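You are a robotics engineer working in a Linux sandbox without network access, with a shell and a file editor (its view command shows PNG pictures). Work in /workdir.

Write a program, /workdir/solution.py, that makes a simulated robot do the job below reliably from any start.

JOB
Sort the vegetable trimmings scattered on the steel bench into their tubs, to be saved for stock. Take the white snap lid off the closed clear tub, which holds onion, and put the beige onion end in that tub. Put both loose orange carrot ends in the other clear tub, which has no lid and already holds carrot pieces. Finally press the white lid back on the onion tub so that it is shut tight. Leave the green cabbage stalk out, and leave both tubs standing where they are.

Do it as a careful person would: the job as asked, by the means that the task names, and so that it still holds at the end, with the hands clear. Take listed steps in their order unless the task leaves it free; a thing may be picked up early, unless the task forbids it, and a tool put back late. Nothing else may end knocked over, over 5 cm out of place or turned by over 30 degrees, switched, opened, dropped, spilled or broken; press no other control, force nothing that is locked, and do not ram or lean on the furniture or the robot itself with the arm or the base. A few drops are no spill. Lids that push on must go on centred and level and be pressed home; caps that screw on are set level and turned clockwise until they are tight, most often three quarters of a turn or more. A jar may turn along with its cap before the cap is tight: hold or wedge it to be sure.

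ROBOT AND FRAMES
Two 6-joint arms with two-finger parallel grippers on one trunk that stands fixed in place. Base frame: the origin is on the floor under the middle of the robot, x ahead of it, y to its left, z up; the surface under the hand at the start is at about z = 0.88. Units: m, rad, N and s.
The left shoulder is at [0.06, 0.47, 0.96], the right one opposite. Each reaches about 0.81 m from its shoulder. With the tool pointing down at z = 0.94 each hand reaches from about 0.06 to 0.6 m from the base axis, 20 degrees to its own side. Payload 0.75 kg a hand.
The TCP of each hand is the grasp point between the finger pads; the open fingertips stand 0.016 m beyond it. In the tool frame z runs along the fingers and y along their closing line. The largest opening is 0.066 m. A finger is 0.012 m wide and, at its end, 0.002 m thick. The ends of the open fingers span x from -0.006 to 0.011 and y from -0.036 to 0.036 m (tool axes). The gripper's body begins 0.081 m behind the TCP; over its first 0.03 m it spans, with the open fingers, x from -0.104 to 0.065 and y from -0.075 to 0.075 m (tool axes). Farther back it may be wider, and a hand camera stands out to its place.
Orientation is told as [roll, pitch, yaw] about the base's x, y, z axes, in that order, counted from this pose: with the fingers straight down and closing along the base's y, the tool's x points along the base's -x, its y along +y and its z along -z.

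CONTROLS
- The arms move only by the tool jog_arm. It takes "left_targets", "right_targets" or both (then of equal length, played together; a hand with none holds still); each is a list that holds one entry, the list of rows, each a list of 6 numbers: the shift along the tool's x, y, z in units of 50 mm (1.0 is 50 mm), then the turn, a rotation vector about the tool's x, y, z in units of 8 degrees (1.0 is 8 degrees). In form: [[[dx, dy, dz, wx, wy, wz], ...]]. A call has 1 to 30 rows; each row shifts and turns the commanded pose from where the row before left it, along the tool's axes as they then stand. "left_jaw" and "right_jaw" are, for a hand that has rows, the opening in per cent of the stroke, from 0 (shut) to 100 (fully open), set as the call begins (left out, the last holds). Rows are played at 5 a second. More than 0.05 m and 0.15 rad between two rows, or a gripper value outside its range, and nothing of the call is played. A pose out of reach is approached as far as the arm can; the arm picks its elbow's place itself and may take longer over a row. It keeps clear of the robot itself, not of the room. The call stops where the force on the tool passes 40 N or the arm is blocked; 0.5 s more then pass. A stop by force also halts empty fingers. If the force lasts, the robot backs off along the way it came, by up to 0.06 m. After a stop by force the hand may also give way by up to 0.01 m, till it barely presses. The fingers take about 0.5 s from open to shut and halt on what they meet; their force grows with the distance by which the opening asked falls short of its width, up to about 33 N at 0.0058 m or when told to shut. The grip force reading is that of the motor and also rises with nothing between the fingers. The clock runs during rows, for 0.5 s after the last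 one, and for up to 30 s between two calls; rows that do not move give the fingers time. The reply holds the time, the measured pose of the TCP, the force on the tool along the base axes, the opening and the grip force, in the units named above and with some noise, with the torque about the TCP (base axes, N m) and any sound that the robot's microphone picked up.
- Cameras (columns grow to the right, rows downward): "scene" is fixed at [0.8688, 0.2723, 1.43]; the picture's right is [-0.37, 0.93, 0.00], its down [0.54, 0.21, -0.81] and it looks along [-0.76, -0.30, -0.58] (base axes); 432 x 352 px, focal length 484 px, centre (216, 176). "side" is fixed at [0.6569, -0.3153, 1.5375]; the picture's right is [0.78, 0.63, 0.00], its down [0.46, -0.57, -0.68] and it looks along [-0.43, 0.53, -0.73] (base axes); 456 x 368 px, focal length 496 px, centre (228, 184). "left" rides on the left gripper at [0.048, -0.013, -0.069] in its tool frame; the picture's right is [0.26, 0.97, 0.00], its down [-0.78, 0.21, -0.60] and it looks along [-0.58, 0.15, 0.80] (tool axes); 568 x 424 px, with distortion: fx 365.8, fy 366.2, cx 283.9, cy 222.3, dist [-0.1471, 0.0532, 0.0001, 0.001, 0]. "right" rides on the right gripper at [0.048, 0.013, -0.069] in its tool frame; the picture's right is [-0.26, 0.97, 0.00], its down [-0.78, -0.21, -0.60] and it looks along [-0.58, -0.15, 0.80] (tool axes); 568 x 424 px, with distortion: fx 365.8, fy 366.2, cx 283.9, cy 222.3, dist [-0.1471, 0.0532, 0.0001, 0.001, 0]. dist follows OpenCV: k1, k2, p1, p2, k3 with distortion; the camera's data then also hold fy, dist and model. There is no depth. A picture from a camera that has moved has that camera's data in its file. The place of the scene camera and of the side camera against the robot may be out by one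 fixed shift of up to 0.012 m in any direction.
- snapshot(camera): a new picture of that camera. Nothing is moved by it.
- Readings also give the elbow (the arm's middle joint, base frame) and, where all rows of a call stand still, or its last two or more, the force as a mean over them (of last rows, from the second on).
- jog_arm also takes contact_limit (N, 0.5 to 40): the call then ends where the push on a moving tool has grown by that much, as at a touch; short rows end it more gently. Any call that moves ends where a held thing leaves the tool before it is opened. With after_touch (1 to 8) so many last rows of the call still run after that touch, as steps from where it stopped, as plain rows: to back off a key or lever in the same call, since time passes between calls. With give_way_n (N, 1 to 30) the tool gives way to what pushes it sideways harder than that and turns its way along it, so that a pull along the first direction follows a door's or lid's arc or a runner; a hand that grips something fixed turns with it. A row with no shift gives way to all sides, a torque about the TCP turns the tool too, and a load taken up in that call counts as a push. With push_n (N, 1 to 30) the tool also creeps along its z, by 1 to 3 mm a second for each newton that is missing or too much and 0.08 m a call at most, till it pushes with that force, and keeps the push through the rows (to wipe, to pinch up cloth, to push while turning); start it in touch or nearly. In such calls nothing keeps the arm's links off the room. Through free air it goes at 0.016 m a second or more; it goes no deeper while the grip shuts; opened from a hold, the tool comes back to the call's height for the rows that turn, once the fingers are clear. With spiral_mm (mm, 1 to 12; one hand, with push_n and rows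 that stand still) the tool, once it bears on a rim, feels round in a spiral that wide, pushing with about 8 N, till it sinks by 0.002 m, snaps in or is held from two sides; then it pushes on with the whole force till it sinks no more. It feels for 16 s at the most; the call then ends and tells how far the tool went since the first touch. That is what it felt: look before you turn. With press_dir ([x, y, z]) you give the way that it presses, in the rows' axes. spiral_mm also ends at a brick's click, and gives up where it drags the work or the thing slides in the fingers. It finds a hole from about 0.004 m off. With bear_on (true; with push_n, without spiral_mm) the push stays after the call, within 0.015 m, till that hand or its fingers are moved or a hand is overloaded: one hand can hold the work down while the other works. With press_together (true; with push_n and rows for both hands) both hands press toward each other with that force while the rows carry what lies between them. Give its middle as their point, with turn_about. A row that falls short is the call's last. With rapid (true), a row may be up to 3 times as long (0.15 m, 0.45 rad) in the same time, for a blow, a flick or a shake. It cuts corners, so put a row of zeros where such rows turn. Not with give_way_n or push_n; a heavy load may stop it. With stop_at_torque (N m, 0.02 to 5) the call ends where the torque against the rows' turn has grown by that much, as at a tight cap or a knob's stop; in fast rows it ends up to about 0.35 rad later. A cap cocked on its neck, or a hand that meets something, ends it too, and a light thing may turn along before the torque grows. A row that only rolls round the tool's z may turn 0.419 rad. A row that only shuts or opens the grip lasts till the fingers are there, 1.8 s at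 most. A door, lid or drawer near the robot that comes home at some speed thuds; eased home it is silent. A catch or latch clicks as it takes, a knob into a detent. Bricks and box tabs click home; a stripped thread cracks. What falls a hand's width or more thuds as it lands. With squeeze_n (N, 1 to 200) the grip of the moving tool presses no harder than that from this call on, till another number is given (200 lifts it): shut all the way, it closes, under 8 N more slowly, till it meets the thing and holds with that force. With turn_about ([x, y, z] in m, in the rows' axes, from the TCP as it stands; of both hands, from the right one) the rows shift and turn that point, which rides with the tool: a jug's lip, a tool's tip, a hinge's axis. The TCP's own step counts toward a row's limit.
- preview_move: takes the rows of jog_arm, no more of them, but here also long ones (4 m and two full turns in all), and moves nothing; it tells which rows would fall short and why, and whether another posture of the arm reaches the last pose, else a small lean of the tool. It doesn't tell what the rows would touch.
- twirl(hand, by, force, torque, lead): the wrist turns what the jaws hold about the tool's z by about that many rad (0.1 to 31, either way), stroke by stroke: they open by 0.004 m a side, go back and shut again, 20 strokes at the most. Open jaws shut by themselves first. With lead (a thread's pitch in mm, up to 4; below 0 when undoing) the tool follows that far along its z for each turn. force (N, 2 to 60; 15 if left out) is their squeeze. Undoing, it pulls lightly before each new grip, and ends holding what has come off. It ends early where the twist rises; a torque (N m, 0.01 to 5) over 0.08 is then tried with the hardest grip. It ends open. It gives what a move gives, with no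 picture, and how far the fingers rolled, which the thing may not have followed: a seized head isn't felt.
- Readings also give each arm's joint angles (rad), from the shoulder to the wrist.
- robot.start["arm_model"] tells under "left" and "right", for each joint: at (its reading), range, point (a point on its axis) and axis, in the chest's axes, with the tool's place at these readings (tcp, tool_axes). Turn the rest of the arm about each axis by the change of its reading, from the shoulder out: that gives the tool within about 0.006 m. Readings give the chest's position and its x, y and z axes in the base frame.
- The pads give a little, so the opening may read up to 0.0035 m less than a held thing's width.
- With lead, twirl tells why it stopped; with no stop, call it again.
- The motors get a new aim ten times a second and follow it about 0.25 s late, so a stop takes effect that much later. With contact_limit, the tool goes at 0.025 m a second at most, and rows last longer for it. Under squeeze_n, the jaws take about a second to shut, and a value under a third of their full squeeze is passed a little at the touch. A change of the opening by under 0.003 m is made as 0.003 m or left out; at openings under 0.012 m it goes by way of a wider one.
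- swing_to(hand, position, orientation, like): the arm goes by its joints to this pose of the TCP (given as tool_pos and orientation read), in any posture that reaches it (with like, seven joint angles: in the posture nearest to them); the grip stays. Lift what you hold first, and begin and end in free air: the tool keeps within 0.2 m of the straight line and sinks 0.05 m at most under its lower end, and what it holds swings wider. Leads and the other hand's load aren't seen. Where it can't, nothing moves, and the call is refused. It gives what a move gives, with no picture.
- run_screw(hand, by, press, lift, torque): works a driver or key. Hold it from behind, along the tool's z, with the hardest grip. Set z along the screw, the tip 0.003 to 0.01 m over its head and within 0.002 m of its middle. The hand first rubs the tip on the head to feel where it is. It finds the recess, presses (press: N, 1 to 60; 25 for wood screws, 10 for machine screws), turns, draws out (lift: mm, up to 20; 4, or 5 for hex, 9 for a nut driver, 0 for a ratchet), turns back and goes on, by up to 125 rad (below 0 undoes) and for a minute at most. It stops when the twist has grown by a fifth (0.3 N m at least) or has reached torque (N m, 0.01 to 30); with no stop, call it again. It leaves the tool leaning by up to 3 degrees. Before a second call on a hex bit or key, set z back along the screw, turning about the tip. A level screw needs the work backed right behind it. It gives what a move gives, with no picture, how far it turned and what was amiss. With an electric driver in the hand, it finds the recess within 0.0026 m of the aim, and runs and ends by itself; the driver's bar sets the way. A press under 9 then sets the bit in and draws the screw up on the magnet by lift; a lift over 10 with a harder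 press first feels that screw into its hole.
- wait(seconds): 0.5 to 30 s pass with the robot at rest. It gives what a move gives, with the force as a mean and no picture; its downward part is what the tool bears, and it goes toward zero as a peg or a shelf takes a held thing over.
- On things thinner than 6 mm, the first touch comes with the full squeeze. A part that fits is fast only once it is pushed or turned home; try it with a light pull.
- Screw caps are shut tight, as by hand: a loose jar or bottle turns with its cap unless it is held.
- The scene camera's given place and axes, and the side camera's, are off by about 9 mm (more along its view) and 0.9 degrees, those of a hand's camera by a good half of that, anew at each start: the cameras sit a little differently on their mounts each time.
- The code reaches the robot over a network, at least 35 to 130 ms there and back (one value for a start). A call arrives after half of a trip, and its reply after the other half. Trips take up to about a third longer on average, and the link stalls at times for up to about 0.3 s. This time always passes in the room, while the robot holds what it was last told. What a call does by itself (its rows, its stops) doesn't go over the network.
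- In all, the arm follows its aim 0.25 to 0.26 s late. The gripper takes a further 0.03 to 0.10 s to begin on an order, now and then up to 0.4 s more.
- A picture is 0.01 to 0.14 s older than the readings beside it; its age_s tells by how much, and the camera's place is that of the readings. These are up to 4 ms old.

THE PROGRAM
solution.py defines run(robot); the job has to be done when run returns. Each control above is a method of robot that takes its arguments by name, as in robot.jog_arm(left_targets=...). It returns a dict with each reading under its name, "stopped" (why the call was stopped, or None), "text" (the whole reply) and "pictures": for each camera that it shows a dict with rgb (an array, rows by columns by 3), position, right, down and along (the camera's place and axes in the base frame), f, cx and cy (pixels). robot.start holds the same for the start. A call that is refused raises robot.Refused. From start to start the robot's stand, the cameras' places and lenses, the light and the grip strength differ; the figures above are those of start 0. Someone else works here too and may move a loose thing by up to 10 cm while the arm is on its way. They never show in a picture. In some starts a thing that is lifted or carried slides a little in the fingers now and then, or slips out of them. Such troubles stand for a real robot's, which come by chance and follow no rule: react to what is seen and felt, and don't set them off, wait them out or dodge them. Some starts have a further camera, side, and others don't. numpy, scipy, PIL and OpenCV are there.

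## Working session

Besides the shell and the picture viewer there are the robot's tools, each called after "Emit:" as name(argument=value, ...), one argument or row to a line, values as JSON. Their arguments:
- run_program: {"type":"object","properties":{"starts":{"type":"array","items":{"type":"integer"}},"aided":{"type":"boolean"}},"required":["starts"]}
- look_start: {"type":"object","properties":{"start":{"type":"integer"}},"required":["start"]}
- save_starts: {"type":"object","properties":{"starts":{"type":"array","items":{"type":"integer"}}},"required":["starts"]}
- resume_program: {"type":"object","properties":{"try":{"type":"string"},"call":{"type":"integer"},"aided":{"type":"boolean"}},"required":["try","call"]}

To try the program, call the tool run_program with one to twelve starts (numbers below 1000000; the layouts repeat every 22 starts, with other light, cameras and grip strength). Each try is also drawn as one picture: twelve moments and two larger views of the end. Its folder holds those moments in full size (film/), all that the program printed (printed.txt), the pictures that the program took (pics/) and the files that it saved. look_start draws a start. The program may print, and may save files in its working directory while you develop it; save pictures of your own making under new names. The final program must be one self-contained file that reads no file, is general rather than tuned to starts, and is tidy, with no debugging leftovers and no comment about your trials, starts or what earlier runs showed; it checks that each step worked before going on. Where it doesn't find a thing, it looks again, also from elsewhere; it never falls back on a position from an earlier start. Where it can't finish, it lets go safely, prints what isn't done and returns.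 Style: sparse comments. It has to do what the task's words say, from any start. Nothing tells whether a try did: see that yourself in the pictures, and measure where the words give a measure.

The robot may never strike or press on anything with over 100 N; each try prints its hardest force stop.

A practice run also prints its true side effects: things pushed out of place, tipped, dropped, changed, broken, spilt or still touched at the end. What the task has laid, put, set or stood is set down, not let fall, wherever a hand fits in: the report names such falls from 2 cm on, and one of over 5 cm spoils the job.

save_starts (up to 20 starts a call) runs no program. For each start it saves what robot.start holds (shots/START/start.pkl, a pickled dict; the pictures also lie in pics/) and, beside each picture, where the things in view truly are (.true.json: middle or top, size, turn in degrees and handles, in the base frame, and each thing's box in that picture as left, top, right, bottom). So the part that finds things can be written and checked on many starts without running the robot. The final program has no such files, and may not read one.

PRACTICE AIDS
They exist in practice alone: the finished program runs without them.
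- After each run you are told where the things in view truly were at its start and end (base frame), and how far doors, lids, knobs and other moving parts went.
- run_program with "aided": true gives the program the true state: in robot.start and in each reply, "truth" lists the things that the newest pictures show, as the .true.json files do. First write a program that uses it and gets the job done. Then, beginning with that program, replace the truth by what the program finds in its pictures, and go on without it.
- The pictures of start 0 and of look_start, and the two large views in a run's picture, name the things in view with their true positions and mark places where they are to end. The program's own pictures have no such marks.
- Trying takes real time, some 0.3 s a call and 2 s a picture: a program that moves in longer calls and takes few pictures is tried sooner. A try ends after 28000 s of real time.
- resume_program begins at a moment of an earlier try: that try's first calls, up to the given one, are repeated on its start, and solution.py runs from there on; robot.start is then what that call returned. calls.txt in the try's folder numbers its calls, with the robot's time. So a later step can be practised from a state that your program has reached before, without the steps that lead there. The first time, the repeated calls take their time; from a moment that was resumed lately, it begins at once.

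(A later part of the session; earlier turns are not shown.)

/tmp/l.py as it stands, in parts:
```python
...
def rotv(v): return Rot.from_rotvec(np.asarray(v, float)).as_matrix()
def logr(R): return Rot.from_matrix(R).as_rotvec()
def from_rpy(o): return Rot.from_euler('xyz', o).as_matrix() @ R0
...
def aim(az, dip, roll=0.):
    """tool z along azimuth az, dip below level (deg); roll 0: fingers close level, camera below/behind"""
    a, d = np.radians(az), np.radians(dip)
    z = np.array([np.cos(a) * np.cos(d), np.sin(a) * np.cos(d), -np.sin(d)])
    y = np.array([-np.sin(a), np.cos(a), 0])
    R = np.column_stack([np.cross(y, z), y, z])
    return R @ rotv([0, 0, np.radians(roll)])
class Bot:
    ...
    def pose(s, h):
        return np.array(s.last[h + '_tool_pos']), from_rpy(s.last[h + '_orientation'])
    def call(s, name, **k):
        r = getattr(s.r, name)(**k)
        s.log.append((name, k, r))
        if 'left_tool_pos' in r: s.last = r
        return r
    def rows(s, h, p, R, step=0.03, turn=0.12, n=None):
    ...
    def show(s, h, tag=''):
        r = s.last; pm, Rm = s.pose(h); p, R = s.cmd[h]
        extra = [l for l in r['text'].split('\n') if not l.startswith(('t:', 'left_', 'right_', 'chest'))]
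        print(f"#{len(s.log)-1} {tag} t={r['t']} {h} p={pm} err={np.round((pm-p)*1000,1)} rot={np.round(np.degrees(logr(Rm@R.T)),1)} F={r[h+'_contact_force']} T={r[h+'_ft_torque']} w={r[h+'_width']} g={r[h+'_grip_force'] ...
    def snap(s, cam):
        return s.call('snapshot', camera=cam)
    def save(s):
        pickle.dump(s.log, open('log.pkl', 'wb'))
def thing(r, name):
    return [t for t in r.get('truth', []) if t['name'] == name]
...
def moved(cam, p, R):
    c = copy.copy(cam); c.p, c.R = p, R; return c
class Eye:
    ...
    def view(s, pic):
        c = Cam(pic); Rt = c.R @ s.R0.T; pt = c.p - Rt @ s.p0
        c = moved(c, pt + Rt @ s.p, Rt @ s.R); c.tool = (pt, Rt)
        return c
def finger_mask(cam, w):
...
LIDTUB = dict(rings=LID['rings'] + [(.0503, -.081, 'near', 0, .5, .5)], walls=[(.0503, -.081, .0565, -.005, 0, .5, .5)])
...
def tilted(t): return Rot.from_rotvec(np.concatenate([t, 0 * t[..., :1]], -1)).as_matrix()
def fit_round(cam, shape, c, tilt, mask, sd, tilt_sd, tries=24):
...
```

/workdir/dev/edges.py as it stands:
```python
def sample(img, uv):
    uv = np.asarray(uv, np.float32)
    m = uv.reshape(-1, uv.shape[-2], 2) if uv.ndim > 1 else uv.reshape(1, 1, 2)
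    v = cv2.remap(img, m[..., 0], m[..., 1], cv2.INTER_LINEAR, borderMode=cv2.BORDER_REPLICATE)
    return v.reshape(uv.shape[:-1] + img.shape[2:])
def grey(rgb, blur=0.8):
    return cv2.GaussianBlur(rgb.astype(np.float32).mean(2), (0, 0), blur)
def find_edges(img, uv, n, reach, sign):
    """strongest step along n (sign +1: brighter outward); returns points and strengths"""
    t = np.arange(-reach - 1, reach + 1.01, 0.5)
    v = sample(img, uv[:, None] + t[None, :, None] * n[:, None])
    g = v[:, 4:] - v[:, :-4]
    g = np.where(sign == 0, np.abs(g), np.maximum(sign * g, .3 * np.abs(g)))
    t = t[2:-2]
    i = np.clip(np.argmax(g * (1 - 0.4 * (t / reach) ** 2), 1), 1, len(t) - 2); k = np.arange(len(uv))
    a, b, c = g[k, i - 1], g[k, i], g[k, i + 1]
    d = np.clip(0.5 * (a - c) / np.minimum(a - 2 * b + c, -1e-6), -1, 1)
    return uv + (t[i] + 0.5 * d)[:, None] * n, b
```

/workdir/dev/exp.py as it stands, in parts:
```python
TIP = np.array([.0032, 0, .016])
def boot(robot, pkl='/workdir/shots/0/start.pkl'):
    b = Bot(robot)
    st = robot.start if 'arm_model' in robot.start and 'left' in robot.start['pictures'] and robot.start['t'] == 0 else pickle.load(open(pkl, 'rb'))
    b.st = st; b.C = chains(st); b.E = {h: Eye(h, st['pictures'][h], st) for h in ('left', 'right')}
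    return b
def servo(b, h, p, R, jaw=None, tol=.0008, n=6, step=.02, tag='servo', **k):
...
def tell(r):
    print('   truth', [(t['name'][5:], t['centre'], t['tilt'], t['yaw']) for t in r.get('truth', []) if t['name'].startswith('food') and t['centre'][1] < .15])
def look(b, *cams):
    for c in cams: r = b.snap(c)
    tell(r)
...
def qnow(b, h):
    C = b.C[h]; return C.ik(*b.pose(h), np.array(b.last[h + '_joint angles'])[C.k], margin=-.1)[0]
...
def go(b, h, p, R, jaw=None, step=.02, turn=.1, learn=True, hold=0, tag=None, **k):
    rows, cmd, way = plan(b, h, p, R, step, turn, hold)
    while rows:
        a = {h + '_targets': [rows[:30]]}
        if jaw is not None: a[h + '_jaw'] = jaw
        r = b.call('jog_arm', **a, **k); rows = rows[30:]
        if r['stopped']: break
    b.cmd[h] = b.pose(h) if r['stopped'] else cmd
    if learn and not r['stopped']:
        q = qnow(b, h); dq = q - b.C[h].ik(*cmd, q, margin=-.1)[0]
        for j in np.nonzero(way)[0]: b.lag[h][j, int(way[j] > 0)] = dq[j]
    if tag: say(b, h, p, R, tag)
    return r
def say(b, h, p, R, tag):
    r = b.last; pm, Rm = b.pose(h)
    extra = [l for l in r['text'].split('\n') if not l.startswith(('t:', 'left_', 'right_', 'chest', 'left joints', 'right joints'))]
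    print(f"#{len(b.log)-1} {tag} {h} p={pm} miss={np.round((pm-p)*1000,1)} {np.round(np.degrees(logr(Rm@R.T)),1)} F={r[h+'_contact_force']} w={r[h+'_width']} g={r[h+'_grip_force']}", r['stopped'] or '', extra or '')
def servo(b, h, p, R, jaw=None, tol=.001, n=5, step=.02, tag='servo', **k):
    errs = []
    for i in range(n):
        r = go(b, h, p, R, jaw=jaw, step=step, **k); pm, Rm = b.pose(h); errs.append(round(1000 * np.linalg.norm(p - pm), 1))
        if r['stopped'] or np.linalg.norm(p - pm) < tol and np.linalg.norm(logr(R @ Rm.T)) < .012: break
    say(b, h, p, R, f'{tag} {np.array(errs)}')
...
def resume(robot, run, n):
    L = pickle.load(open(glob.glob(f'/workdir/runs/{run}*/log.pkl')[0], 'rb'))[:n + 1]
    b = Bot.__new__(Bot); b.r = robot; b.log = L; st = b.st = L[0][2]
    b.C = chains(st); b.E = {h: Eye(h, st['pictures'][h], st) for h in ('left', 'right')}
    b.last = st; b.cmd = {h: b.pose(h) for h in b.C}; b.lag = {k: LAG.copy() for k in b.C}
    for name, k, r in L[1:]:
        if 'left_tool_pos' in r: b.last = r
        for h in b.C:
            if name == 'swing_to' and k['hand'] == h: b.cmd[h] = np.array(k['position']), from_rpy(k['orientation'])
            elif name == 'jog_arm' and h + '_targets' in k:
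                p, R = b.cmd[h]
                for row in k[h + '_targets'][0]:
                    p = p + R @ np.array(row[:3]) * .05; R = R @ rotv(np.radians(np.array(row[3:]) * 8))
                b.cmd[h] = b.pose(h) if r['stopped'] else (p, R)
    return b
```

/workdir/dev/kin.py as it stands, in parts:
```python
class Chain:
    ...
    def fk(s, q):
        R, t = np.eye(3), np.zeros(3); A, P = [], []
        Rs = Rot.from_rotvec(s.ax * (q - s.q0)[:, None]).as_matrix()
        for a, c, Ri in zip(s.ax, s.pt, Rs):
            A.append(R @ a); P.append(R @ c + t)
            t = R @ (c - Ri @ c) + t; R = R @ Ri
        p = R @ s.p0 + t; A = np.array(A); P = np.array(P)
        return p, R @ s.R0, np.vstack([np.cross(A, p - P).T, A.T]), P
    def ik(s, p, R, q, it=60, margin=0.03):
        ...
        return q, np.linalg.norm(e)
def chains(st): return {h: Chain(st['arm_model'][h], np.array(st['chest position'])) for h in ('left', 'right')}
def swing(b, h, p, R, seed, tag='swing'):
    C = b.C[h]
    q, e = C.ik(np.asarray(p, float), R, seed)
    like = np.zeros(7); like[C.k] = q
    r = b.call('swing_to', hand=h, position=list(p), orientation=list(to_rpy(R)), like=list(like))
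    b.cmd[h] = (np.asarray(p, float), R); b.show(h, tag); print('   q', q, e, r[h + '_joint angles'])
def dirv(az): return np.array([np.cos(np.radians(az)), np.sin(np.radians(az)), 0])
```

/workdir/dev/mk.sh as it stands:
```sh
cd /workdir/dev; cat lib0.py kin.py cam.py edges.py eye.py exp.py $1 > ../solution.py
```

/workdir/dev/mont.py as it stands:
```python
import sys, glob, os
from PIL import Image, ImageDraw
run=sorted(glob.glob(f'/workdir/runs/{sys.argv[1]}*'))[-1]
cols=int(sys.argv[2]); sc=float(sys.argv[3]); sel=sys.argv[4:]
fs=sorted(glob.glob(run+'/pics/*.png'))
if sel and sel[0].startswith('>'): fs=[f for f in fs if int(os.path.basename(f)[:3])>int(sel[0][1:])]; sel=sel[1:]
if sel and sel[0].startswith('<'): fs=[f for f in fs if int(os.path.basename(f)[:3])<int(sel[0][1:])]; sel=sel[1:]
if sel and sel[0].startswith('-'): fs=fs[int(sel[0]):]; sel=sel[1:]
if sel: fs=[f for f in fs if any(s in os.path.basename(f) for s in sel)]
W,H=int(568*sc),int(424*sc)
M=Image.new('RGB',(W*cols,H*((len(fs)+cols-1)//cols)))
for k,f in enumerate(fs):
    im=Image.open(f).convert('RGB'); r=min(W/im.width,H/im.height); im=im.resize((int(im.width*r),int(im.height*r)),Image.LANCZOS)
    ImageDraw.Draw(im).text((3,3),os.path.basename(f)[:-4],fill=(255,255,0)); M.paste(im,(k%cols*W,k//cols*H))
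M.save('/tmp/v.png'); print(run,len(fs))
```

```bash
cd /workdir/dev; cat lib0.py kin.py cam.py edges.py eye.py exp.py > /tmp/l.py; cat > /tmp/t3.py <<'E'
exec(open('/tmp/l.py').read())
D={'left':[],'right':[]}
for run in ['005','006','007','008','009','010']:
    try: L=pickle.load(open(glob.glob(f'/workdir/runs/{run}*/log.pkl')[0],'rb'))
    except Exception as e: print(run,e); continue
    st=L[0][2]
    if 'arm_model' not in st: continue
    C=chains(st); cmd={h:(np.array(st[h+'_tool_pos']),from_rpy(st[h+'_orientation'])) for h in C}
    for name,k,r in L[1:]:
        for h in C:
            if name=='swing_to' and k['hand']==h: cmd[h]=np.array(k['position']),from_rpy(k['orientation'])
            elif name=='jog_arm' and h+'_targets' in k:
                p,R=cmd[h]
                for row in k[h+'_targets'][0]:
                    p=p+R@np.array(row[:3])*.05; R=R@rotv(np.radians(np.array(row[3:])*8))
                cmd[h]=(p,R)
                pm,Rm=np.array(r[h+'_tool_pos']),from_rpy(r[h+'_orientation'])
                if r['stopped']: cmd[h]=(pm,Rm); continue
                q=C[h].ik(pm,Rm,np.array(r[h+'_joint angles'])[C[h].k],margin=-.1)[0]
                qc=C[h].ik(p,R,q,margin=-.1)[0]
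                J=C[h].fk(q)[2]
                tau=J.T@np.r_[r[h+'_contact_force'],r[h+'_ft_torque']]
                D[h].append(np.r_[q-qc,tau])
import matplotlib; matplotlib.use('Agg'); import matplotlib.pyplot as plt
f,a=plt.subplots(2,6,figsize=(18,7))
for i,h in enumerate(D):
    d=np.array(D[h])
    for j in range(6):
        a[i,j].plot(d[:,j]*1000,d[:,6+j],'.'); print(h,j,np.polyfit(d[:,j],d[:,6+j],1))
plt.tight_layout(); plt.savefig('/tmp/v.png',dpi=70)
E
python3 /tmp/t3.py; python3 - <<'E'
import pickle
st=pickle.load(open('/workdir/shots/0/start.pkl','rb'))
print(st['arm_model']['right'])
E
```

```text
{'at': [1.05505, 0.4105, 0.0, 0.68801, 0.00105, 2.05582, 1.05278], 'range': [[-3.05433, 3.05433], [-1.81514, 1.22173], [0.0, 0.0], [0.03491, 3.10669], [-3.05433, 3.05433], [-1.8326, 2.19911], [-3.05433, 3.05433]], 'point': [[0.06, -0.47, -0.0481], [0.06, -0.47, 0.0], [0.06, -0.47, 0.0], [0.146, -0.3183, 0.2513], [0.2338, -0.1634, 0.3423], [0.2777, -0.0859, 0.3878], [0.277, -0.087, 0.283]], 'axis': [[0.0, 0.0, 1.0], [-0.8699, 0.4931, 0.0], [0.0, 0.0, 0.0], [-0.8699, 0.4931, 0.0], [0.4392, 0.7747, 0.4549], [-0.8702, 0.4927, 0.0009], [-0.0071, -0.0107, -0.9999]], 'slides': [False, False, False, False, False, False, False], 'tcp': [0.2764, -0.0881, 0.188], 'tool_axes': [[-1.0, -0.0021, 0.0063], [-0.0021, 0.9999, -0.0106], [-0.0063, -0.0107, -0.9999]]}Traceback (most recent call last):
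  File "/tmp/t3.py", line 24, in <module>
    import matplotlib; matplotlib.use('Agg'); import matplotlib.pyplot as plt
    ^^^^^^^^^^^^^^^^^
ModuleNotFoundError: No module named 'matplotlib'
```

```bash
cd /workdir/dev; python3 - <<'E'
s=open('/tmp/t3.py').read()
s=s[:s.index('import matplotlib')]+'''
for h in D:
    d=np.array(D[h]); print(h,len(d))
    for j in range(6):
        p=np.polyfit(d[:,j],d[:,6+j],1); print(j,p,np.corrcoef(d[:,j],d[:,6+j])[0,1].round(2),np.std(np.polyval(p,d[:,j])-d[:,6+j]).round(2),(d[:,j].min()*1000).round(1),(d[:,j].max()*1000).round(1))
'''
open('/tmp/t3.py','w').write(s)
E
python3 /tmp/t3.py; python3 mont.py 008 3 0.8 '<16'
```

```text
left 26
0 [87.2312  0.4524] 0.54 0.55 -10.6 5.5
1 [133.9334  -0.0213] 0.57 3.1 -47.6 35.1
2 [400.0206  -0.5159] 0.93 1.92 -26.7 21.2
3 [-2.4683 -0.0847] -0.04 0.3 -14.1 12.0
4 [-80.5908   1.0772] -0.15 2.84 -10.8 16.7
5 [-2.2503 -0.0132] -0.22 0.06 -15.3 10.1
right 78
0 [69.9059 -0.2543] 0.42 0.64 -10.2 8.7
1 [211.2974  -3.0961] 0.98 0.79 -33.9 80.8
2 [202.9907  -0.9247] 0.68 1.79 -9.4 19.8
3 [-2.2742  0.2214] -0.03 0.42 -10.7 12.0
4 [11.0462  0.0281] 0.05 1.61 -12.4 17.2
5 [ 7.75   -0.0187] 0.57 0.07 -25.6 14.0
/workdir/runs/008_start0 7
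```

View /tmp/v.png

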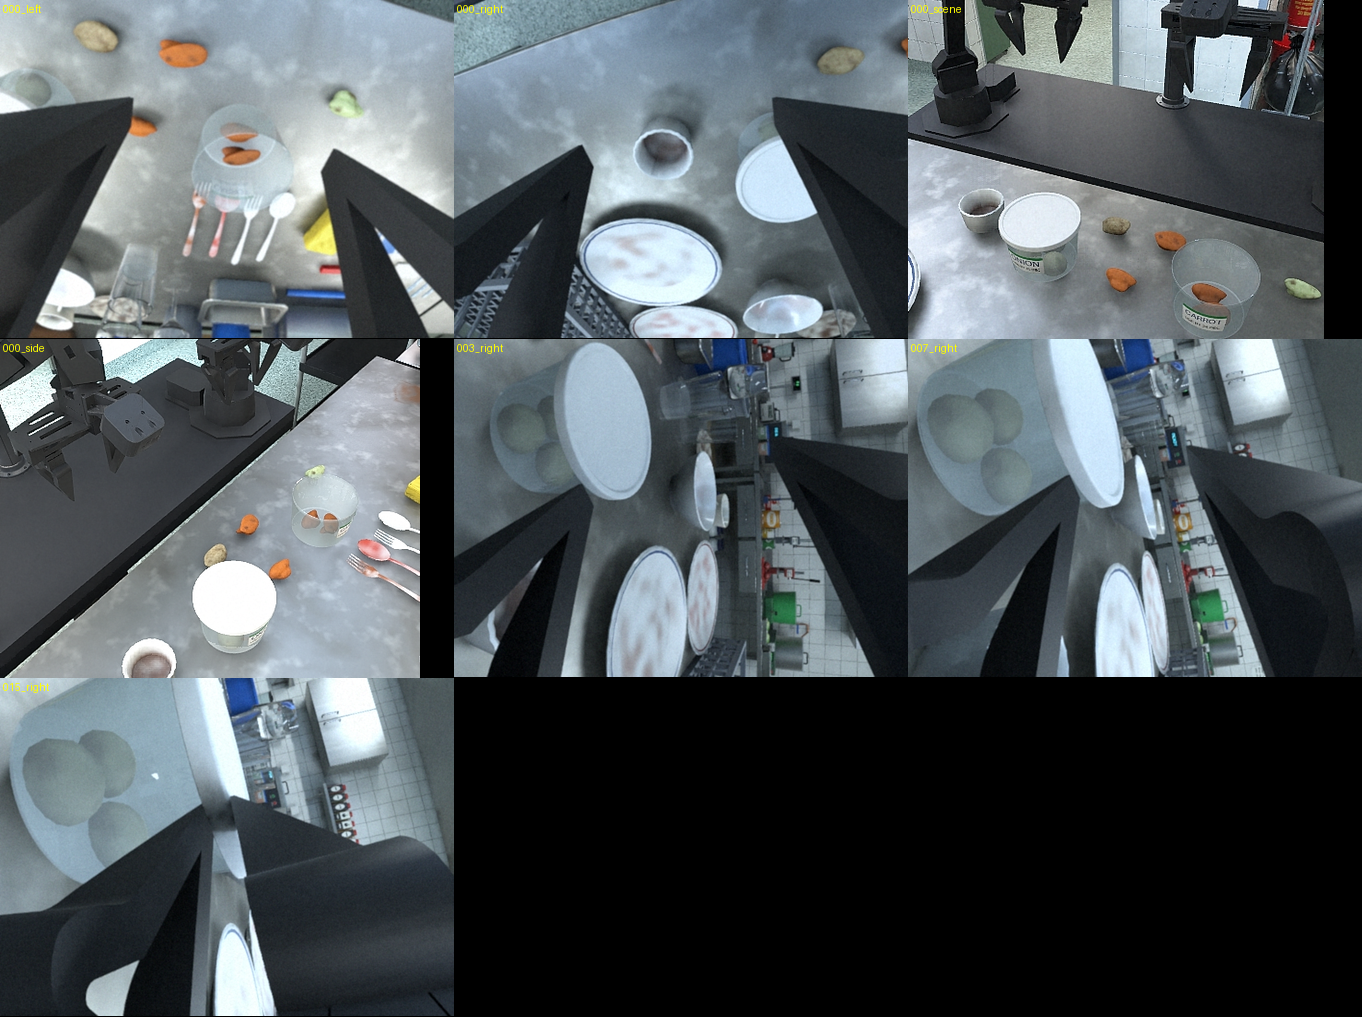

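```bash
cd /workdir/dev; cat >> exp.py <<'E'
def see2(b, h, c, sd=.012, tilt_sd=.06, shape=None):
    """c in the hand's own frame; updates b.Q[h] (true = Q @ read)"""
    if not hasattr(b, 'Q'): b.Q = {k: np.eye(3) for k in b.C}
    r = b.snap(h); cam = b.E[h].view(r['pictures'][h]); pt, Rt = cam.tool; Q = b.Q[h]
    tip = pt + Rt @ TIP
    cam = moved(cam, tip + Q @ (cam.p - tip), Q @ cam.R); cam.tool = (tip + Q @ (pt - tip), Q @ Rt)
    x, fr, ng, sc = fit_round(cam, shape or LIDTUB, c, (0, 0), finger_mask(cam, b.last[h + '_width']), sd, tilt_sd)
    N = tilted(x[3:]); b.Q[h] = N.T @ Q; c = tip + N.T @ (x[:3] - tip)
    print('   lid', c, 'Q', np.round(np.degrees(logr(b.Q[h])), 1), 'tip rel', np.round((tip - c) * 1000, 1), ng, round(fr, 2))
    tell(r)
    return c
def tp(b, h, tip, R):
    R = b.Q[h].T @ R if hasattr(b, 'Q') else R
    return tip - R @ TIP, R
def lean(b, h, base, F, M=(0, 0, 0), K=np.array([150, 215, 215, 150, 150, 60.])):
    C = b.C[h]; q = C.ik(*base, qnow(b, h), margin=-.1)[0]; J = C.fk(qnow(b, h))[2]
    return C.fk(q + J.T @ np.r_[F, M] / K)[:2]
def both(b, tl, tr, n=5, tag='both', hold=0, **k):
    a = {}
    for h, t in (('left', tl), ('right', tr)):
        a[h + '_targets'] = [b.rows(h, *t, n=n) + [[0.] * 6] * hold]; b.cmd[h] = t
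    r = b.call('jog_arm', **a, **k)
    for h in b.C:
        b.show(h, tag)
        if r['stopped']: b.cmd[h] = b.pose(h)
    return r
E
cat > e8.py <<'E'
def run(robot):
    b = resume(robot, '008', 13)
    c0 = np.array([.454, -.017, .962])
    az = -112; RL = aim(az, 42); d = dirv(az)
    servo(b, 'left', c0 - d * .10 + [0, 0, .09], RL, n=1, step=.03)
    print(b.last['left_joint angles'])
    c = see2(b, 'left', c0, sd=.015, tilt_sd=.08)
    servo(b, 'left', *tp(b, 'left', c - d * .075 + [0, 0, .025], RL), n=2)
    c = see2(b, 'left', c, sd=.006, tilt_sd=.03)
    servo(b, 'left', *tp(b, 'left', c - d * .062 + [0, 0, -.02], RL), n=2)
    c = see2(b, 'left', c, sd=.003, tilt_sd=.01)
    servo(b, 'left', *tp(b, 'left', c - d * .044 + [0, 0, -.02], RL), n=2, step=.005)
    look(b, 'left', 'right', 'side', 'scene')
    b.save()
E
sh mk.sh e8.py
```

```text
(no output)
```

Emit:
resume_program(
  try="008_start0",
  call=13,
  aided=true,
)

```text
start 0: the program ran to its end; ended at 26 s after 14 calls; force stops 1, the hardest at 40 N; side effects: onion tub is still touched; onion tub/cap is still touched; picture: runs/011_start0/film.png
truly, at the start (base frame, m): food tub middle [0.45, -0.02, 0.921], turned 90.0 degrees; onion end middle [0.349, 0.059, 0.89], turned 90.0 degrees; carrot end middle [0.352, 0.153, 0.889], turned 91.0 degrees; food tub middle [0.45, 0.24, 0.921], turned 90.0 degrees; carrot end middle [0.455, 0.11, 0.888], turned 91.0 degrees; food tub lid middle [0.45, -0.02, 0.961], turned 90.0 degrees; old carrot piece middle [0.437, 0.238, 0.892], turned 101.0 degrees; ramekin middle [0.41, -0.16, 0.9], turned 90.0 degrees; peeled onion half middle [0.424, -0.02, 0.895], turned 90.0 degrees; old carrot piece middle [0.469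, 0.246, 0.893], turned 101.0 degrees; cabbage stalk middle [0.371, 0.36, 0.89], turned 90.0 degrees; peeled onion half middle [0.463, -0.043, 0.895], turned 90.0 degrees; peeled onion half middle [0.463, 0.002, 0.895], turned 90.0 degrees; table spoon middle [0.623, 0.25, 0.885], turned -179.0 degrees; fork middle [0.627, 0.205, 0.885], turned 178.0 degrees; table spoon middle [0.621, 0.34, 0.885], turned -177.0 degrees
truly, at the end (base frame, m): food tub middle [0.461, -0.023, 0.921], turned 89.0 degrees; onion end middle [0.349, 0.059, 0.89], turned 90.0 degrees; carrot end middle [0.352, 0.153, 0.889], turned 91.0 degrees; food tub middle [0.45, 0.24, 0.921], turned 90.0 degrees; carrot end middle [0.455, 0.11, 0.888], turned 91.0 degrees; food tub lid middle [0.461, -0.023, 0.961], turned 89.0 degrees; peeled onion half middle [0.474, -0.001, 0.896], turned 89.0 degrees; peeled onion half middle [0.435, -0.023, 0.896], turned 89.0 degrees; peeled onion half middle [0.474, -0.046, 0.896], turned 89.0 degrees; ramekin middle [0.41, -0.16, 0.9], turned 90.0 degrees; old carrot piece middle [0.437, 0.238, 0.892], turned 101.0 degrees; old carrot piece middle [0.469, 0.246, 0.893], turned 101.0 degrees; fork middle [0.627, 0.205, 0.885], turned 178.0 degrees; water glass middle [0.725, 0.122, 0.938], turned 90.0 degrees; table spoon middle [0.623, 0.25, 0.885], turned -179.0 degrees; fork middle [0.637, 0.295, 0.885], turned -177.0 degrees
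#14 servo [7.6] left p=[0.4916 0.0763 1.0596] miss=[0.1 0.6 7.6] [-0.5 -0.7  0.4] F=[-31.2, 14.5, -11.9] w=0.066 g=0.1  
[0.483, 0.784, 0.0, 0.576, 0.834, 1.623, -1.354]
   lid [ 0.4573 -0.0155  0.9711] Q [ 2.  -4.8  0. ] tip rel [30.8 81.8 76.5] 54 0.87
   truth [('tub', [0.454, -0.017, 0.922], 1, 91.0), ('tub lid', [0.454, -0.017, 0.962], 1, 91.0)]
#17 servo [1.6 1.6] left p=[0.4913 0.0634 1.0074] miss=[ 1.1 -0.1 -1.1] [ 0.3 -0.1 -0.1] F=[-31.0, 17.2, -7.5] w=0.066 g=0.1  
   lid [ 0.4548 -0.0233  0.9796] Q [-1.3 -5.1  0.1] tip rel [31.4 76.9 16.4] 47 0.62
   truth [('tub', [0.454, -0.017, 0.922], 1, 91.0), ('tub lid', [0.454, -0.017, 0.962], 1, 91.0)]
#20 servo [4.3 1.2] left p=[0.4839 0.0429 0.9731] miss=[ 1.  -0.   0.6] [ 0.1 -0.   0.4] F=[-17.2, 14.3, -1.1] w=0.066 g=0.0  
   lid [ 0.4577 -0.0239  0.9806] Q [-0.9 -4.6  0.1] tip rel [ 20.9  57.6 -19.5] 27 0.61
   truth [('tub', [0.456, -0.019, 0.922], 1, 90.0), ('tub lid', [0.456, -0.018, 0.962], 1, 90.0)]
#23 servo [15.3 15.2] left p=[0.4889 0.037  0.9712] miss=[10.  11.2 -2.3] [ 0.4 -0.4  0.4] F=[7.1, -4.8, 2.0] w=0.066 g=0.1 stopped in row 1 (left hand): the force on the tool passed its limit at 40 N (the readings are from after the stop); the commanded pose is now the measured one ['stops so far: 1, the hardest at 40 N', 'stopped in row 1 (left hand): the force on the tool passed its limit at 40 N (the readings are from after the stop); the commanded pose is now the measured one']
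   truth [('tub', [0.461, -0.023, 0.921], 0, 89.0), ('tub lid', [0.461, -0.023, 0.961], 0, 89.0)]
```

```bash
cd /workdir/dev; python3 mont.py 011 3 0.8; cat /workdir/runs/011_start0/calls.txt | tail -20 | cut -c1-200
```

```text
/workdir/runs/011_start0 8
8 9.1 s jog_arm
9 9.8 s jog_arm
10 11.4 s jog_arm
11 12.1 s jog_arm
12 14.3 s jog_arm
13 14.3 s snapshot
14 19.3 s jog_arm
15 19.3 s snapshot
16 20.6 s jog_arm
17 21.3 s jog_arm
18 21.4 s snapshot
19 22.9 s jog_arm
20 23.6 s jog_arm
21 23.7 s snapshot
22 25.1 s jog_arm
23 25.8 s jog_arm
24 25.8 s snapshot
25 25.9 s snapshot
26 25.9 s snapshot
27 26.0 s snapshot
```

View /tmp/v.png

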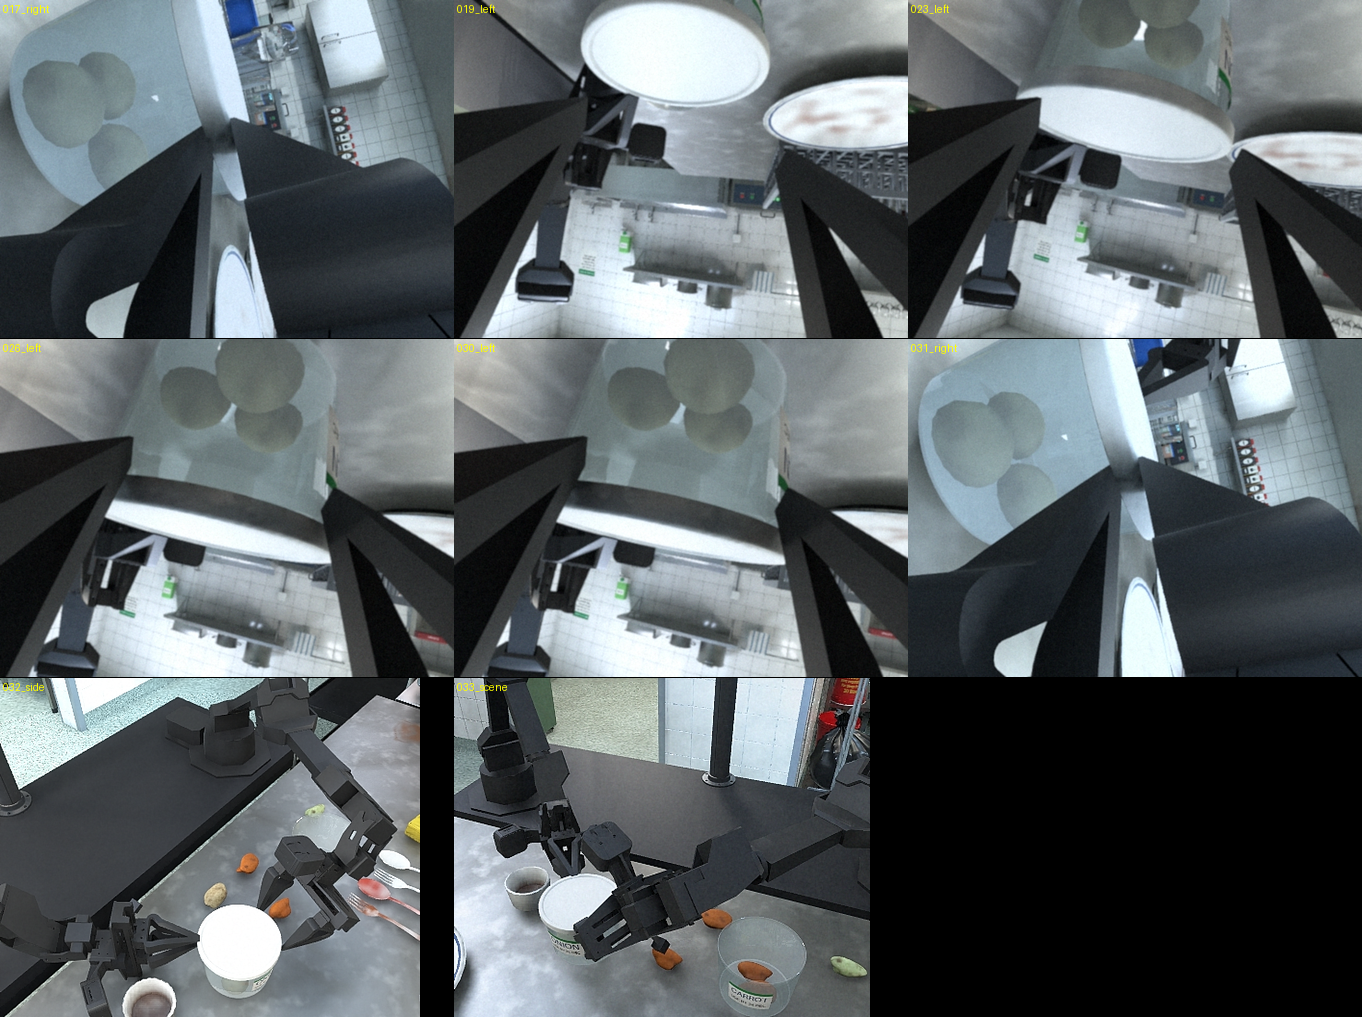

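```bash
cd /workdir/dev; cat > /tmp/t4.py <<'E'
exec(open('/tmp/l.py').read())
st=pickle.load(open('/workdir/shots/0/start.pkl','rb')); C=chains(st)
rng=np.random.default_rng(0)
for c in ([.45,-.02,.961],[.40,.03,.961]):
  c=np.array(c)
  for h,az,roll in (('left',-75,-90),('right',105,90),('left',-90,-90),('right',90,90)):
    low=TIP+[0,-np.sign(roll)*.033,0]
    sols=[]
    for k in range(40):
        R=aim(az,5,roll); q,e=C[h].ik(c-dirv(az)*.057-R@low,R,rng.uniform(C[h].lim[:,0],C[h].lim[:,1]))
        if e<1e-4 and not any(np.abs(q-s).max()<.05 for s in sols): sols.append(q)
    for q in sols:
        R=aim(az,40,roll); q2,e=C[h].ik(c-dirv(az)*.057-R@low,R,q)
        print(h,az,q.round(2),q2.round(2),round(e,4))
E
python3 /tmp/t4.py
```

```text
left -75 [ 0.62  0.4   1.9   2.18  0.89 -0.91] [0.71 0.38 1.51 0.8  0.64 0.47] 0.0
left -75 [ 0.62  0.4   1.9  -0.96 -0.89  2.23] [ 0.71  0.38  1.51 -2.34 -0.64  3.02] 0.175
right 105 [ 0.39  0.69  1.38  1.55  1.42 -0.49] [0.52 0.6  1.14 0.89 1.27 0.04] 0.0
right 105 [ 0.39  0.69  1.38 -1.59 -1.42  2.66] [ 0.52  0.6   1.14 -2.25 -1.27  3.02] 0.0467
left -90 [ 0.51  0.54  1.64  1.81  1.11 -0.65] [0.63 0.5  1.31 0.87 0.94 0.24] 0.0
left -90 [ 0.51  0.54  1.64 -1.33 -1.11  2.49] [ 0.63  0.5   1.31 -2.27 -0.94  3.02] 0.1068
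right 90 [ 0.43  0.5   1.73  1.77  1.18 -0.68] [0.56 0.42 1.43 0.91 0.96 0.14] 0.0
right 90 [ 0.43  0.5   1.73 -1.37 -1.18  2.46] [ 0.56  0.42  1.43 -2.23 -0.96  3.02] 0.0772
left -75 [ 0.58  0.24  2.18 -0.93 -0.98  2.13] [ 0.7   0.16  1.83 -2.22 -0.58  3.02] 0.1289
left -75 [ 0.58  0.24  2.18  2.22  0.98 -1.01] [0.7  0.16 1.83 0.92 0.58 0.31] 0.0
right 105 [ 0.53  0.62  1.5   1.64  1.3  -0.55] [0.66 0.54 1.23 0.89 1.14 0.1 ] 0.0
right 105 [ 0.53  0.62  1.5  -1.51 -1.3   2.59] [ 0.66  0.55  1.23 -2.25 -1.14  3.02] 0.0644
left -90 [ 0.46  0.37  1.95 -1.31 -1.18  2.36] [ 0.61  0.27  1.67 -2.18 -0.88  3.02] 0.061
left -90 [ 0.46  0.37  1.95  1.83  1.18 -0.79] [0.61 0.27 1.67 0.96 0.88 0.09] 0.0
right 90 [ 0.59  0.45  1.82  1.91  1.07 -0.76] [0.72 0.39 1.49 0.9  0.83 0.24] 0.0
right 90 [ 0.59  0.45  1.82 -1.23 -1.07  2.39] [ 0.72  0.39  1.49 -2.25 -0.83  3.02] 0.1057
```

```bash
cd /workdir/dev; cat >> exp.py <<'E'
ROLL = dict(left=-90, right=90)
SEED = [.5, .5, 1.6, 1.7, 1.1, -.6]
def low(b, h): return TIP + [0, -np.sign(ROLL[h]) * .033, 0]
def lowpose(b, h, c, az, r, dz, dip):
    R = b.Q[h].T @ aim(az, dip, ROLL[h])
    return c - dirv(az) * r + [0, 0, dz] - R @ low(b, h), R
def see3(b, h, c, sd=.012, tilt_sd=.06, shape=None, learn=True):
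    r = b.snap(h); cam = b.E[h].view(r['pictures'][h]); pt, Rt = cam.tool; Q = b.Q[h]
    tip = pt + Rt @ low(b, h)
    cam = moved(cam, tip + Q @ (cam.p - tip), Q @ cam.R); cam.tool = (tip + Q @ (pt - tip), Q @ Rt)
    x, fr, ng, sc = fit_round(cam, shape or LIDTUB, c, (0, 0), finger_mask(cam, b.last[h + '_width']), sd, tilt_sd)
    N = tilted(x[3:]); c = tip + N.T @ (x[:3] - tip)
    if learn: b.Q[h] = N.T @ Q
    d = (tip - c) * 1000
    print('   ', h, 'lid', c, 'Q', np.round(np.degrees(logr(b.Q[h])), 1), 'tilt', np.round(np.degrees(x[3:]), 1), f'tip r={np.hypot(d[0], d[1]):.1f} ang={np.degrees(np.arctan2(d[1], d[0])):.0f} dz={d[2]:.1f}', ng, round(fr, 2))
    tell(r)
    return c
def tell(r):
    print('    truth', [(t['name'][5:], t['centre'], t['tilt'], t['yaw']) for t in r.get('truth', []) if t['name'].startswith('food') and t['centre'][1] < .15])
E
cat > e9.py <<'E'
def run(robot):
    b = boot(robot); b.Q = {k: np.eye(3) for k in b.C}
    c0 = np.array(thing(robot.start, 'food tub lid')[0]['centre'])
    AZ = dict(left=-75, right=105); c = {}
    for h in ('right', 'left'):
        swing(b, h, *lowpose(b, h, c0, AZ[h], .11, .06, 20), SEED)
        c[h] = see3(b, h, c0, .015, .08)
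        servo(b, h, *lowpose(b, h, c[h], AZ[h], .085, .015, 10), n=1)
        c[h] = see3(b, h, c[h], .005, .03)
        servo(b, h, *lowpose(b, h, c[h], AZ[h], .072, -.012, 6), n=2)
        c[h] = see3(b, h, c[h], .003, .015)
    for h in ('right', 'left'):
        servo(b, h, *lowpose(b, h, c[h], AZ[h], .0582, -.012, 6), n=3, step=.005)
        c[h] = see3(b, h, c[h], .002, .01)
    look(b, 'side', 'scene')
    pickle.dump((c, b.Q, b.lag), open('state.pkl', 'wb'))
    b.save()
E
sh mk.sh e9.py
```

```text
(no output)
```

Emit:
run_program(
  starts=[0],
  aided=true,
)

```text
start 0: the program ran to its end; ended at 18 s after 24 calls; force stops 0; side effects: onion tub is still touched; picture: runs/012_start0/film.png
truly, at the start (base frame, m): food tub middle [0.45, -0.02, 0.921], turned 90.0 degrees; onion end middle [0.349, 0.059, 0.89], turned 90.0 degrees; carrot end middle [0.352, 0.153, 0.889], turned 91.0 degrees; food tub middle [0.45, 0.24, 0.921], turned 90.0 degrees; carrot end middle [0.455, 0.11, 0.888], turned 91.0 degrees; food tub lid middle [0.45, -0.02, 0.961], turned 90.0 degrees; old carrot piece middle [0.437, 0.238, 0.892], turned 101.0 degrees; ramekin middle [0.41, -0.16, 0.9], turned 90.0 degrees; peeled onion half middle [0.424, -0.02, 0.895], turned 90.0 degrees; old carrot piece middle [0.469, 0.246, 0.893], turned 101.0 degrees; cabbage stalk middle [0.371, 0.36, 0.89], turned 90.0 degrees; peeled onion half middle [0.463, -0.043, 0.895], turned 90.0 degrees; peeled onion half middle [0.463, 0.002, 0.895], turned 90.0 degrees; table spoon middle [0.623, 0.25, 0.885], turned -179.0 degrees; fork middle [0.627, 0.205, 0.885], turned 178.0 degrees; table spoon middle [0.621, 0.34, 0.885], turned -177.0 degrees
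truly, at the end (base frame, m): food tub middle [0.45, -0.019, 0.921], turned 89.0 degrees; onion end middle [0.349, 0.059, 0.89], turned 90.0 degrees; carrot end middle [0.352, 0.153, 0.889], turned 91.0 degrees; food tub middle [0.464, 0.231, 0.929], turned 91.0 degrees; carrot end middle [0.455, 0.11, 0.888], turned 91.0 degrees; food tub lid middle [0.45, -0.019, 0.961], turned 89.0 degrees; peeled onion half middle [0.463, -0.041, 0.896], turned 89.0 degrees; peeled onion half middle [0.464, 0.004, 0.895], turned 89.0 degrees; peeled onion half middle [0.424, -0.018, 0.895], turned 89.0 degrees; ramekin middle [0.41, -0.16, 0.9], turned 90.0 degrees; old carrot piece middle [0.456, 0.231, 0.898], turned 101.0 degrees; old carrot piece middle [0.486, 0.238, 0.904], turned 97.0 degrees; fork middle [0.627, 0.205, 0.885], turned 178.0 degrees; dinner plate middle [0.65, -0.26, 0.892], turned 90.0 degrees; table spoon middle [0.623, 0.25, 0.885], turned -179.0 degrees; water glass middle [0.725, 0.122, 0.938], turned 90.0 degrees
.8 -0. ] tilt [-0.5  0.3] tip r=83.3 ang=-75 dz=13.2 73 0.89
    truth [('tub', [0.45, -0.02, 0.921], 0, 90.0), ('tub lid', [0.45, -0.02, 0.961], 0, 90.0)]
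#6 servo [1.7 6.2] right p=[ 0.4815 -0.099   0.9793] miss=[-1.2 -1.4 -5.9] [-0.3  0.4  0.3] F=[-19.9, -6.4, 2.8] w=0.066 g=0.1  
    right lid [ 0.4568 -0.0176  0.9627] Q [-0.  -0.8 -0. ] tilt [-0.4  0.1] tip r=71.7 ang=-76 dz=-18.3 68 0.83
    truth [('tub', [0.45, -0.02, 0.921], 0, 90.0), ('tub lid', [0.45, -0.02, 0.961], 0, 90.0)]
#8 swing t=8.1 left p=[0.4225 0.0893 1.0569] err=[-1.2 -1.4 -0.6] rot=[ 0.1  0.  -0.5] F=[2.6, -1.0, 7.1] T=[-0.03, 0.06, -0.43] w=0.066 g=0.0 stop=None 
   q [ 0.5605  0.133   1.8631  1.5275  0.6953 -0.2522] 1.5872534044873757e-08 [0.564, 0.136, 0.0, 1.859, 1.522, 0.7, -0.248]
    left lid [ 0.464  -0.017   0.9696] Q [ 3.9 -5.1  0. ] tilt [-3.9  5.1] tip r=111.1 ang=113 dz=50.6 80 0.79
    truth [('tub', [0.45, -0.02, 0.921], 0, 90.0), ('tub lid', [0.45, -0.02, 0.961], 0, 90.0)]
#10 servo [1.6] left p=[0.4444 0.079  1.0185] miss=[-1.1  1.  -0.4] [ 0.5 -0.1  0.1] F=[1.8, -4.0, 4.8] w=0.066 g=0.1  
    left lid [ 0.4686 -0.0149  0.9725] Q [ 4.1 -4.8 -0. ] tilt [-0.3 -0.3] tip r=85.9 ang=109 dz=11.5 64 0.73
    truth [('tub', [0.45, -0.02, 0.921], 0, 90.0), ('tub lid', [0.45, -0.02, 0.961], 0, 90.0)]
#13 servo [5.2 4.4] left p=[0.4537 0.0698 0.9981] miss=[ 1.  -0.2  4.3] [-0.2 -0.5  0.3] F=[-13.3, 9.2, 8.3] w=0.066 g=0.1  ['the left wrist leant on something, up to 13 N']
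    left lid [ 0.4702 -0.013   0.9724] Q [ 3.9 -5.  -0. ] tilt [0.2 0.1] tip r=70.2 ang=105 dz=-8.3 32 0.46
    truth [('tub', [0.45, -0.02, 0.921], 0, 90.0), ('tub lid', [0.45, -0.02, 0.961], 0, 90.0)]
#17 servo [4.7 1.7 0.7] right p=[ 0.4782 -0.0848  0.9856] miss=[-0.5  0.3  0.5] [-0.  -0.1  0.2] F=[18.4, 6.6, -6.5] w=0.066 g=0.0  ['the left wrist leant on something, up to 11 N']
    right lid [ 0.4561 -0.017   0.963 ] Q [-0.1 -0.9 -0. ] tilt [0.1 0.1] tip r=58.1 ang=-75 dz=-11.8 53 0.76
    truth [('tub', [0.449, -0.019, 0.921], 0, 90.0), ('tub lid', [0.449, -0.019, 0.961], 0, 90.0)]
#21 servo [3.1 1.3 1.6] left p=[0.4591 0.0592 0.9931] miss=[ 1.2  0.8 -0.7] [0.2 0.2 0.3] F=[13.7, -10.4, -5.5] w=0.066 g=0.0  
    left lid [ 0.4696 -0.0121  0.9724] Q [ 4. -5. -0.] tilt [-0.1  0.1] tip r=57.8 ang=103 dz=-13.1 37 0.59
    truth [('tub', [0.45, -0.019, 0.921], 0, 89.0), ('tub lid', [0.45, -0.019, 0.961], 0, 89.0)]
    truth [('tub', [0.45, -0.019, 0.921], 0, 89.0), ('tub lid', [0.45, -0.019, 0.961], 0, 89.0)]
```

```bash
cd /workdir/dev; cat ../runs/012*/printed.txt | cut -c1-260; python3 mont.py 012 4 0.65 '>0'
```

```text
#1 swing t=2.2 right p=[ 0.4817 -0.1287  1.0533] err=[-0.8  0.3 -4.2] rot=[-0.7  0.3  0.7] F=[4.9, 0.4, 6.6] T=[-0.14, 0.11, 0.41] w=0.066 g=0.1 stop=None 
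   q [ 0.3268  0.534   1.2453  1.2399  1.4406 -0.1759] 4.00495822591249e-08 [0.33, 0.545, 0.0, 1.236, 1.227, 1.45, -0.169]
    right lid [ 0.457  -0.015   0.9631] Q [-0.9 -0.5  0. ] tilt [0.9 0.5] tip r=112.6 ang=-80 dz=53.8 94 0.96
    truth [('tub', [0.45, -0.02, 0.921], 0, 90.0), ('tub lid', [0.45, -0.02, 0.961], 0, 90.0)]
#3 servo [2.] right p=[ 0.485  -0.1066  1.0112] miss=[ 0.  -0.1 -2. ] [-0.6  0.   0. ] F=[4.9, 2.7, 4.0] w=0.066 g=0.1  
    right lid [ 0.4573 -0.0165  0.9629] Q [-0.4 -0.8 -0. ] tilt [-0.5  0.3] tip r=83.3 ang=-75 dz=13.2 73 0.89
    truth [('tub', [0.45, -0.02, 0.921], 0, 90.0), ('tub lid', [0.45, -0.02, 0.961], 0, 90.0)]
#6 servo [1.7 6.2] right p=[ 0.4815 -0.099   0.9793] miss=[-1.2 -1.4 -5.9] [-0.3  0.4  0.3] F=[-19.9, -6.4, 2.8] w=0.066 g=0.1  
    right lid [ 0.4568 -0.0176  0.9627] Q [-0.  -0.8 -0. ] tilt [-0.4  0.1] tip r=71.7 ang=-76 dz=-18.3 68 0.83
    truth [('tub', [0.45, -0.02, 0.921], 0, 90.0), ('tub lid', [0.45, -0.02, 0.961], 0, 90.0)]
#8 swing t=8.1 left p=[0.4225 0.0893 1.0569] err=[-1.2 -1.4 -0.6] rot=[ 0.1  0.  -0.5] F=[2.6, -1.0, 7.1] T=[-0.03, 0.06, -0.43] w=0.066 g=0.0 stop=None 
   q [ 0.5605  0.133   1.8631  1.5275  0.6953 -0.2522] 1.5872534044873757e-08 [0.564, 0.136, 0.0, 1.859, 1.522, 0.7, -0.248]
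    left lid [ 0.464  -0.017   0.9696] Q [ 3.9 -5.1  0. ] tilt [-3.9  5.1] tip r=111.1 ang=113 dz=50.6 80 0.79
    truth [('tub', [0.45, -0.02, 0.921], 0, 90.0), ('tub lid', [0.45, -0.02, 0.961], 0, 90.0)]
#10 servo [1.6] left p=[0.4444 0.079  1.0185] miss=[-1.1  1.  -0.4] [ 0.5 -0.1  0.1] F=[1.8, -4.0, 4.8] w=0.066 g=0.1  
    left lid [ 0.4686 -0.0149  0.9725] Q [ 4.1 -4.8 -0. ] tilt [-0.3 -0.3] tip r=85.9 ang=109 dz=11.5 64 0.73
    truth [('tub', [0.45, -0.02, 0.921], 0, 90.0), ('tub lid', [0.45, -0.02, 0.961], 0, 90.0)]
#13 servo [5.2 4.4] left p=[0.4537 0.0698 0.9981] miss=[ 1.  -0.2  4.3] [-0.2 -0.5  0.3] F=[-13.3, 9.2, 8.3] w=0.066 g=0.1  ['the left wrist leant on something, up to 13 N']
    left lid [ 0.4702 -0.013   0.9724] Q [ 3.9 -5.  -0. ] tilt [0.2 0.1] tip r=70.2 ang=105 dz=-8.3 32 0.46
    truth [('tub', [0.45, -0.02, 0.921], 0, 90.0), ('tub lid', [0.45, -0.02, 0.961], 0, 90.0)]
#17 servo [4.7 1.7 0.7] right p=[ 0.4782 -0.0848  0.9856] miss=[-0.5  0.3  0.5] [-0.  -0.1  0.2] F=[18.4, 6.6, -6.5] w=0.066 g=0.0  ['the left wrist leant on something, up to 11 N']
    right lid [ 0.4561 -0.017   0.963 ] Q [-0.1 -0.9 -0. ] tilt [0.1 0.1] tip r=58.1 ang=-75 dz=-11.8 53 0.76
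    truth [('tub', [0.449, -0.019, 0.921], 0, 90.0), ('tub lid', [0.449, -0.019, 0.961], 0, 90.0)]
#21 servo [3.1 1.3 1.6] left p=[0.4591 0.0592 0.9931] miss=[ 1.2  0.8 -0.7] [0.2 0.2 0.3] F=[13.7, -10.4, -5.5] w=0.066 g=0.0  
    left lid [ 0.4696 -0.0121  0.9724] Q [ 4. -5. -0.] tilt [-0.1  0.1] tip r=57.8 ang=103 dz=-13.1 37 0.59
    truth [('tub', [0.45, -0.019, 0.921], 0, 89.0), ('tub lid', [0.45, -0.019, 0.961], 0, 89.0)]
    truth [('tub', [0.45, -0.019, 0.921], 0, 89.0), ('tub lid', [0.45, -0.019, 0.961], 0, 89.0)]
/workdir/runs/012_start0 10
```

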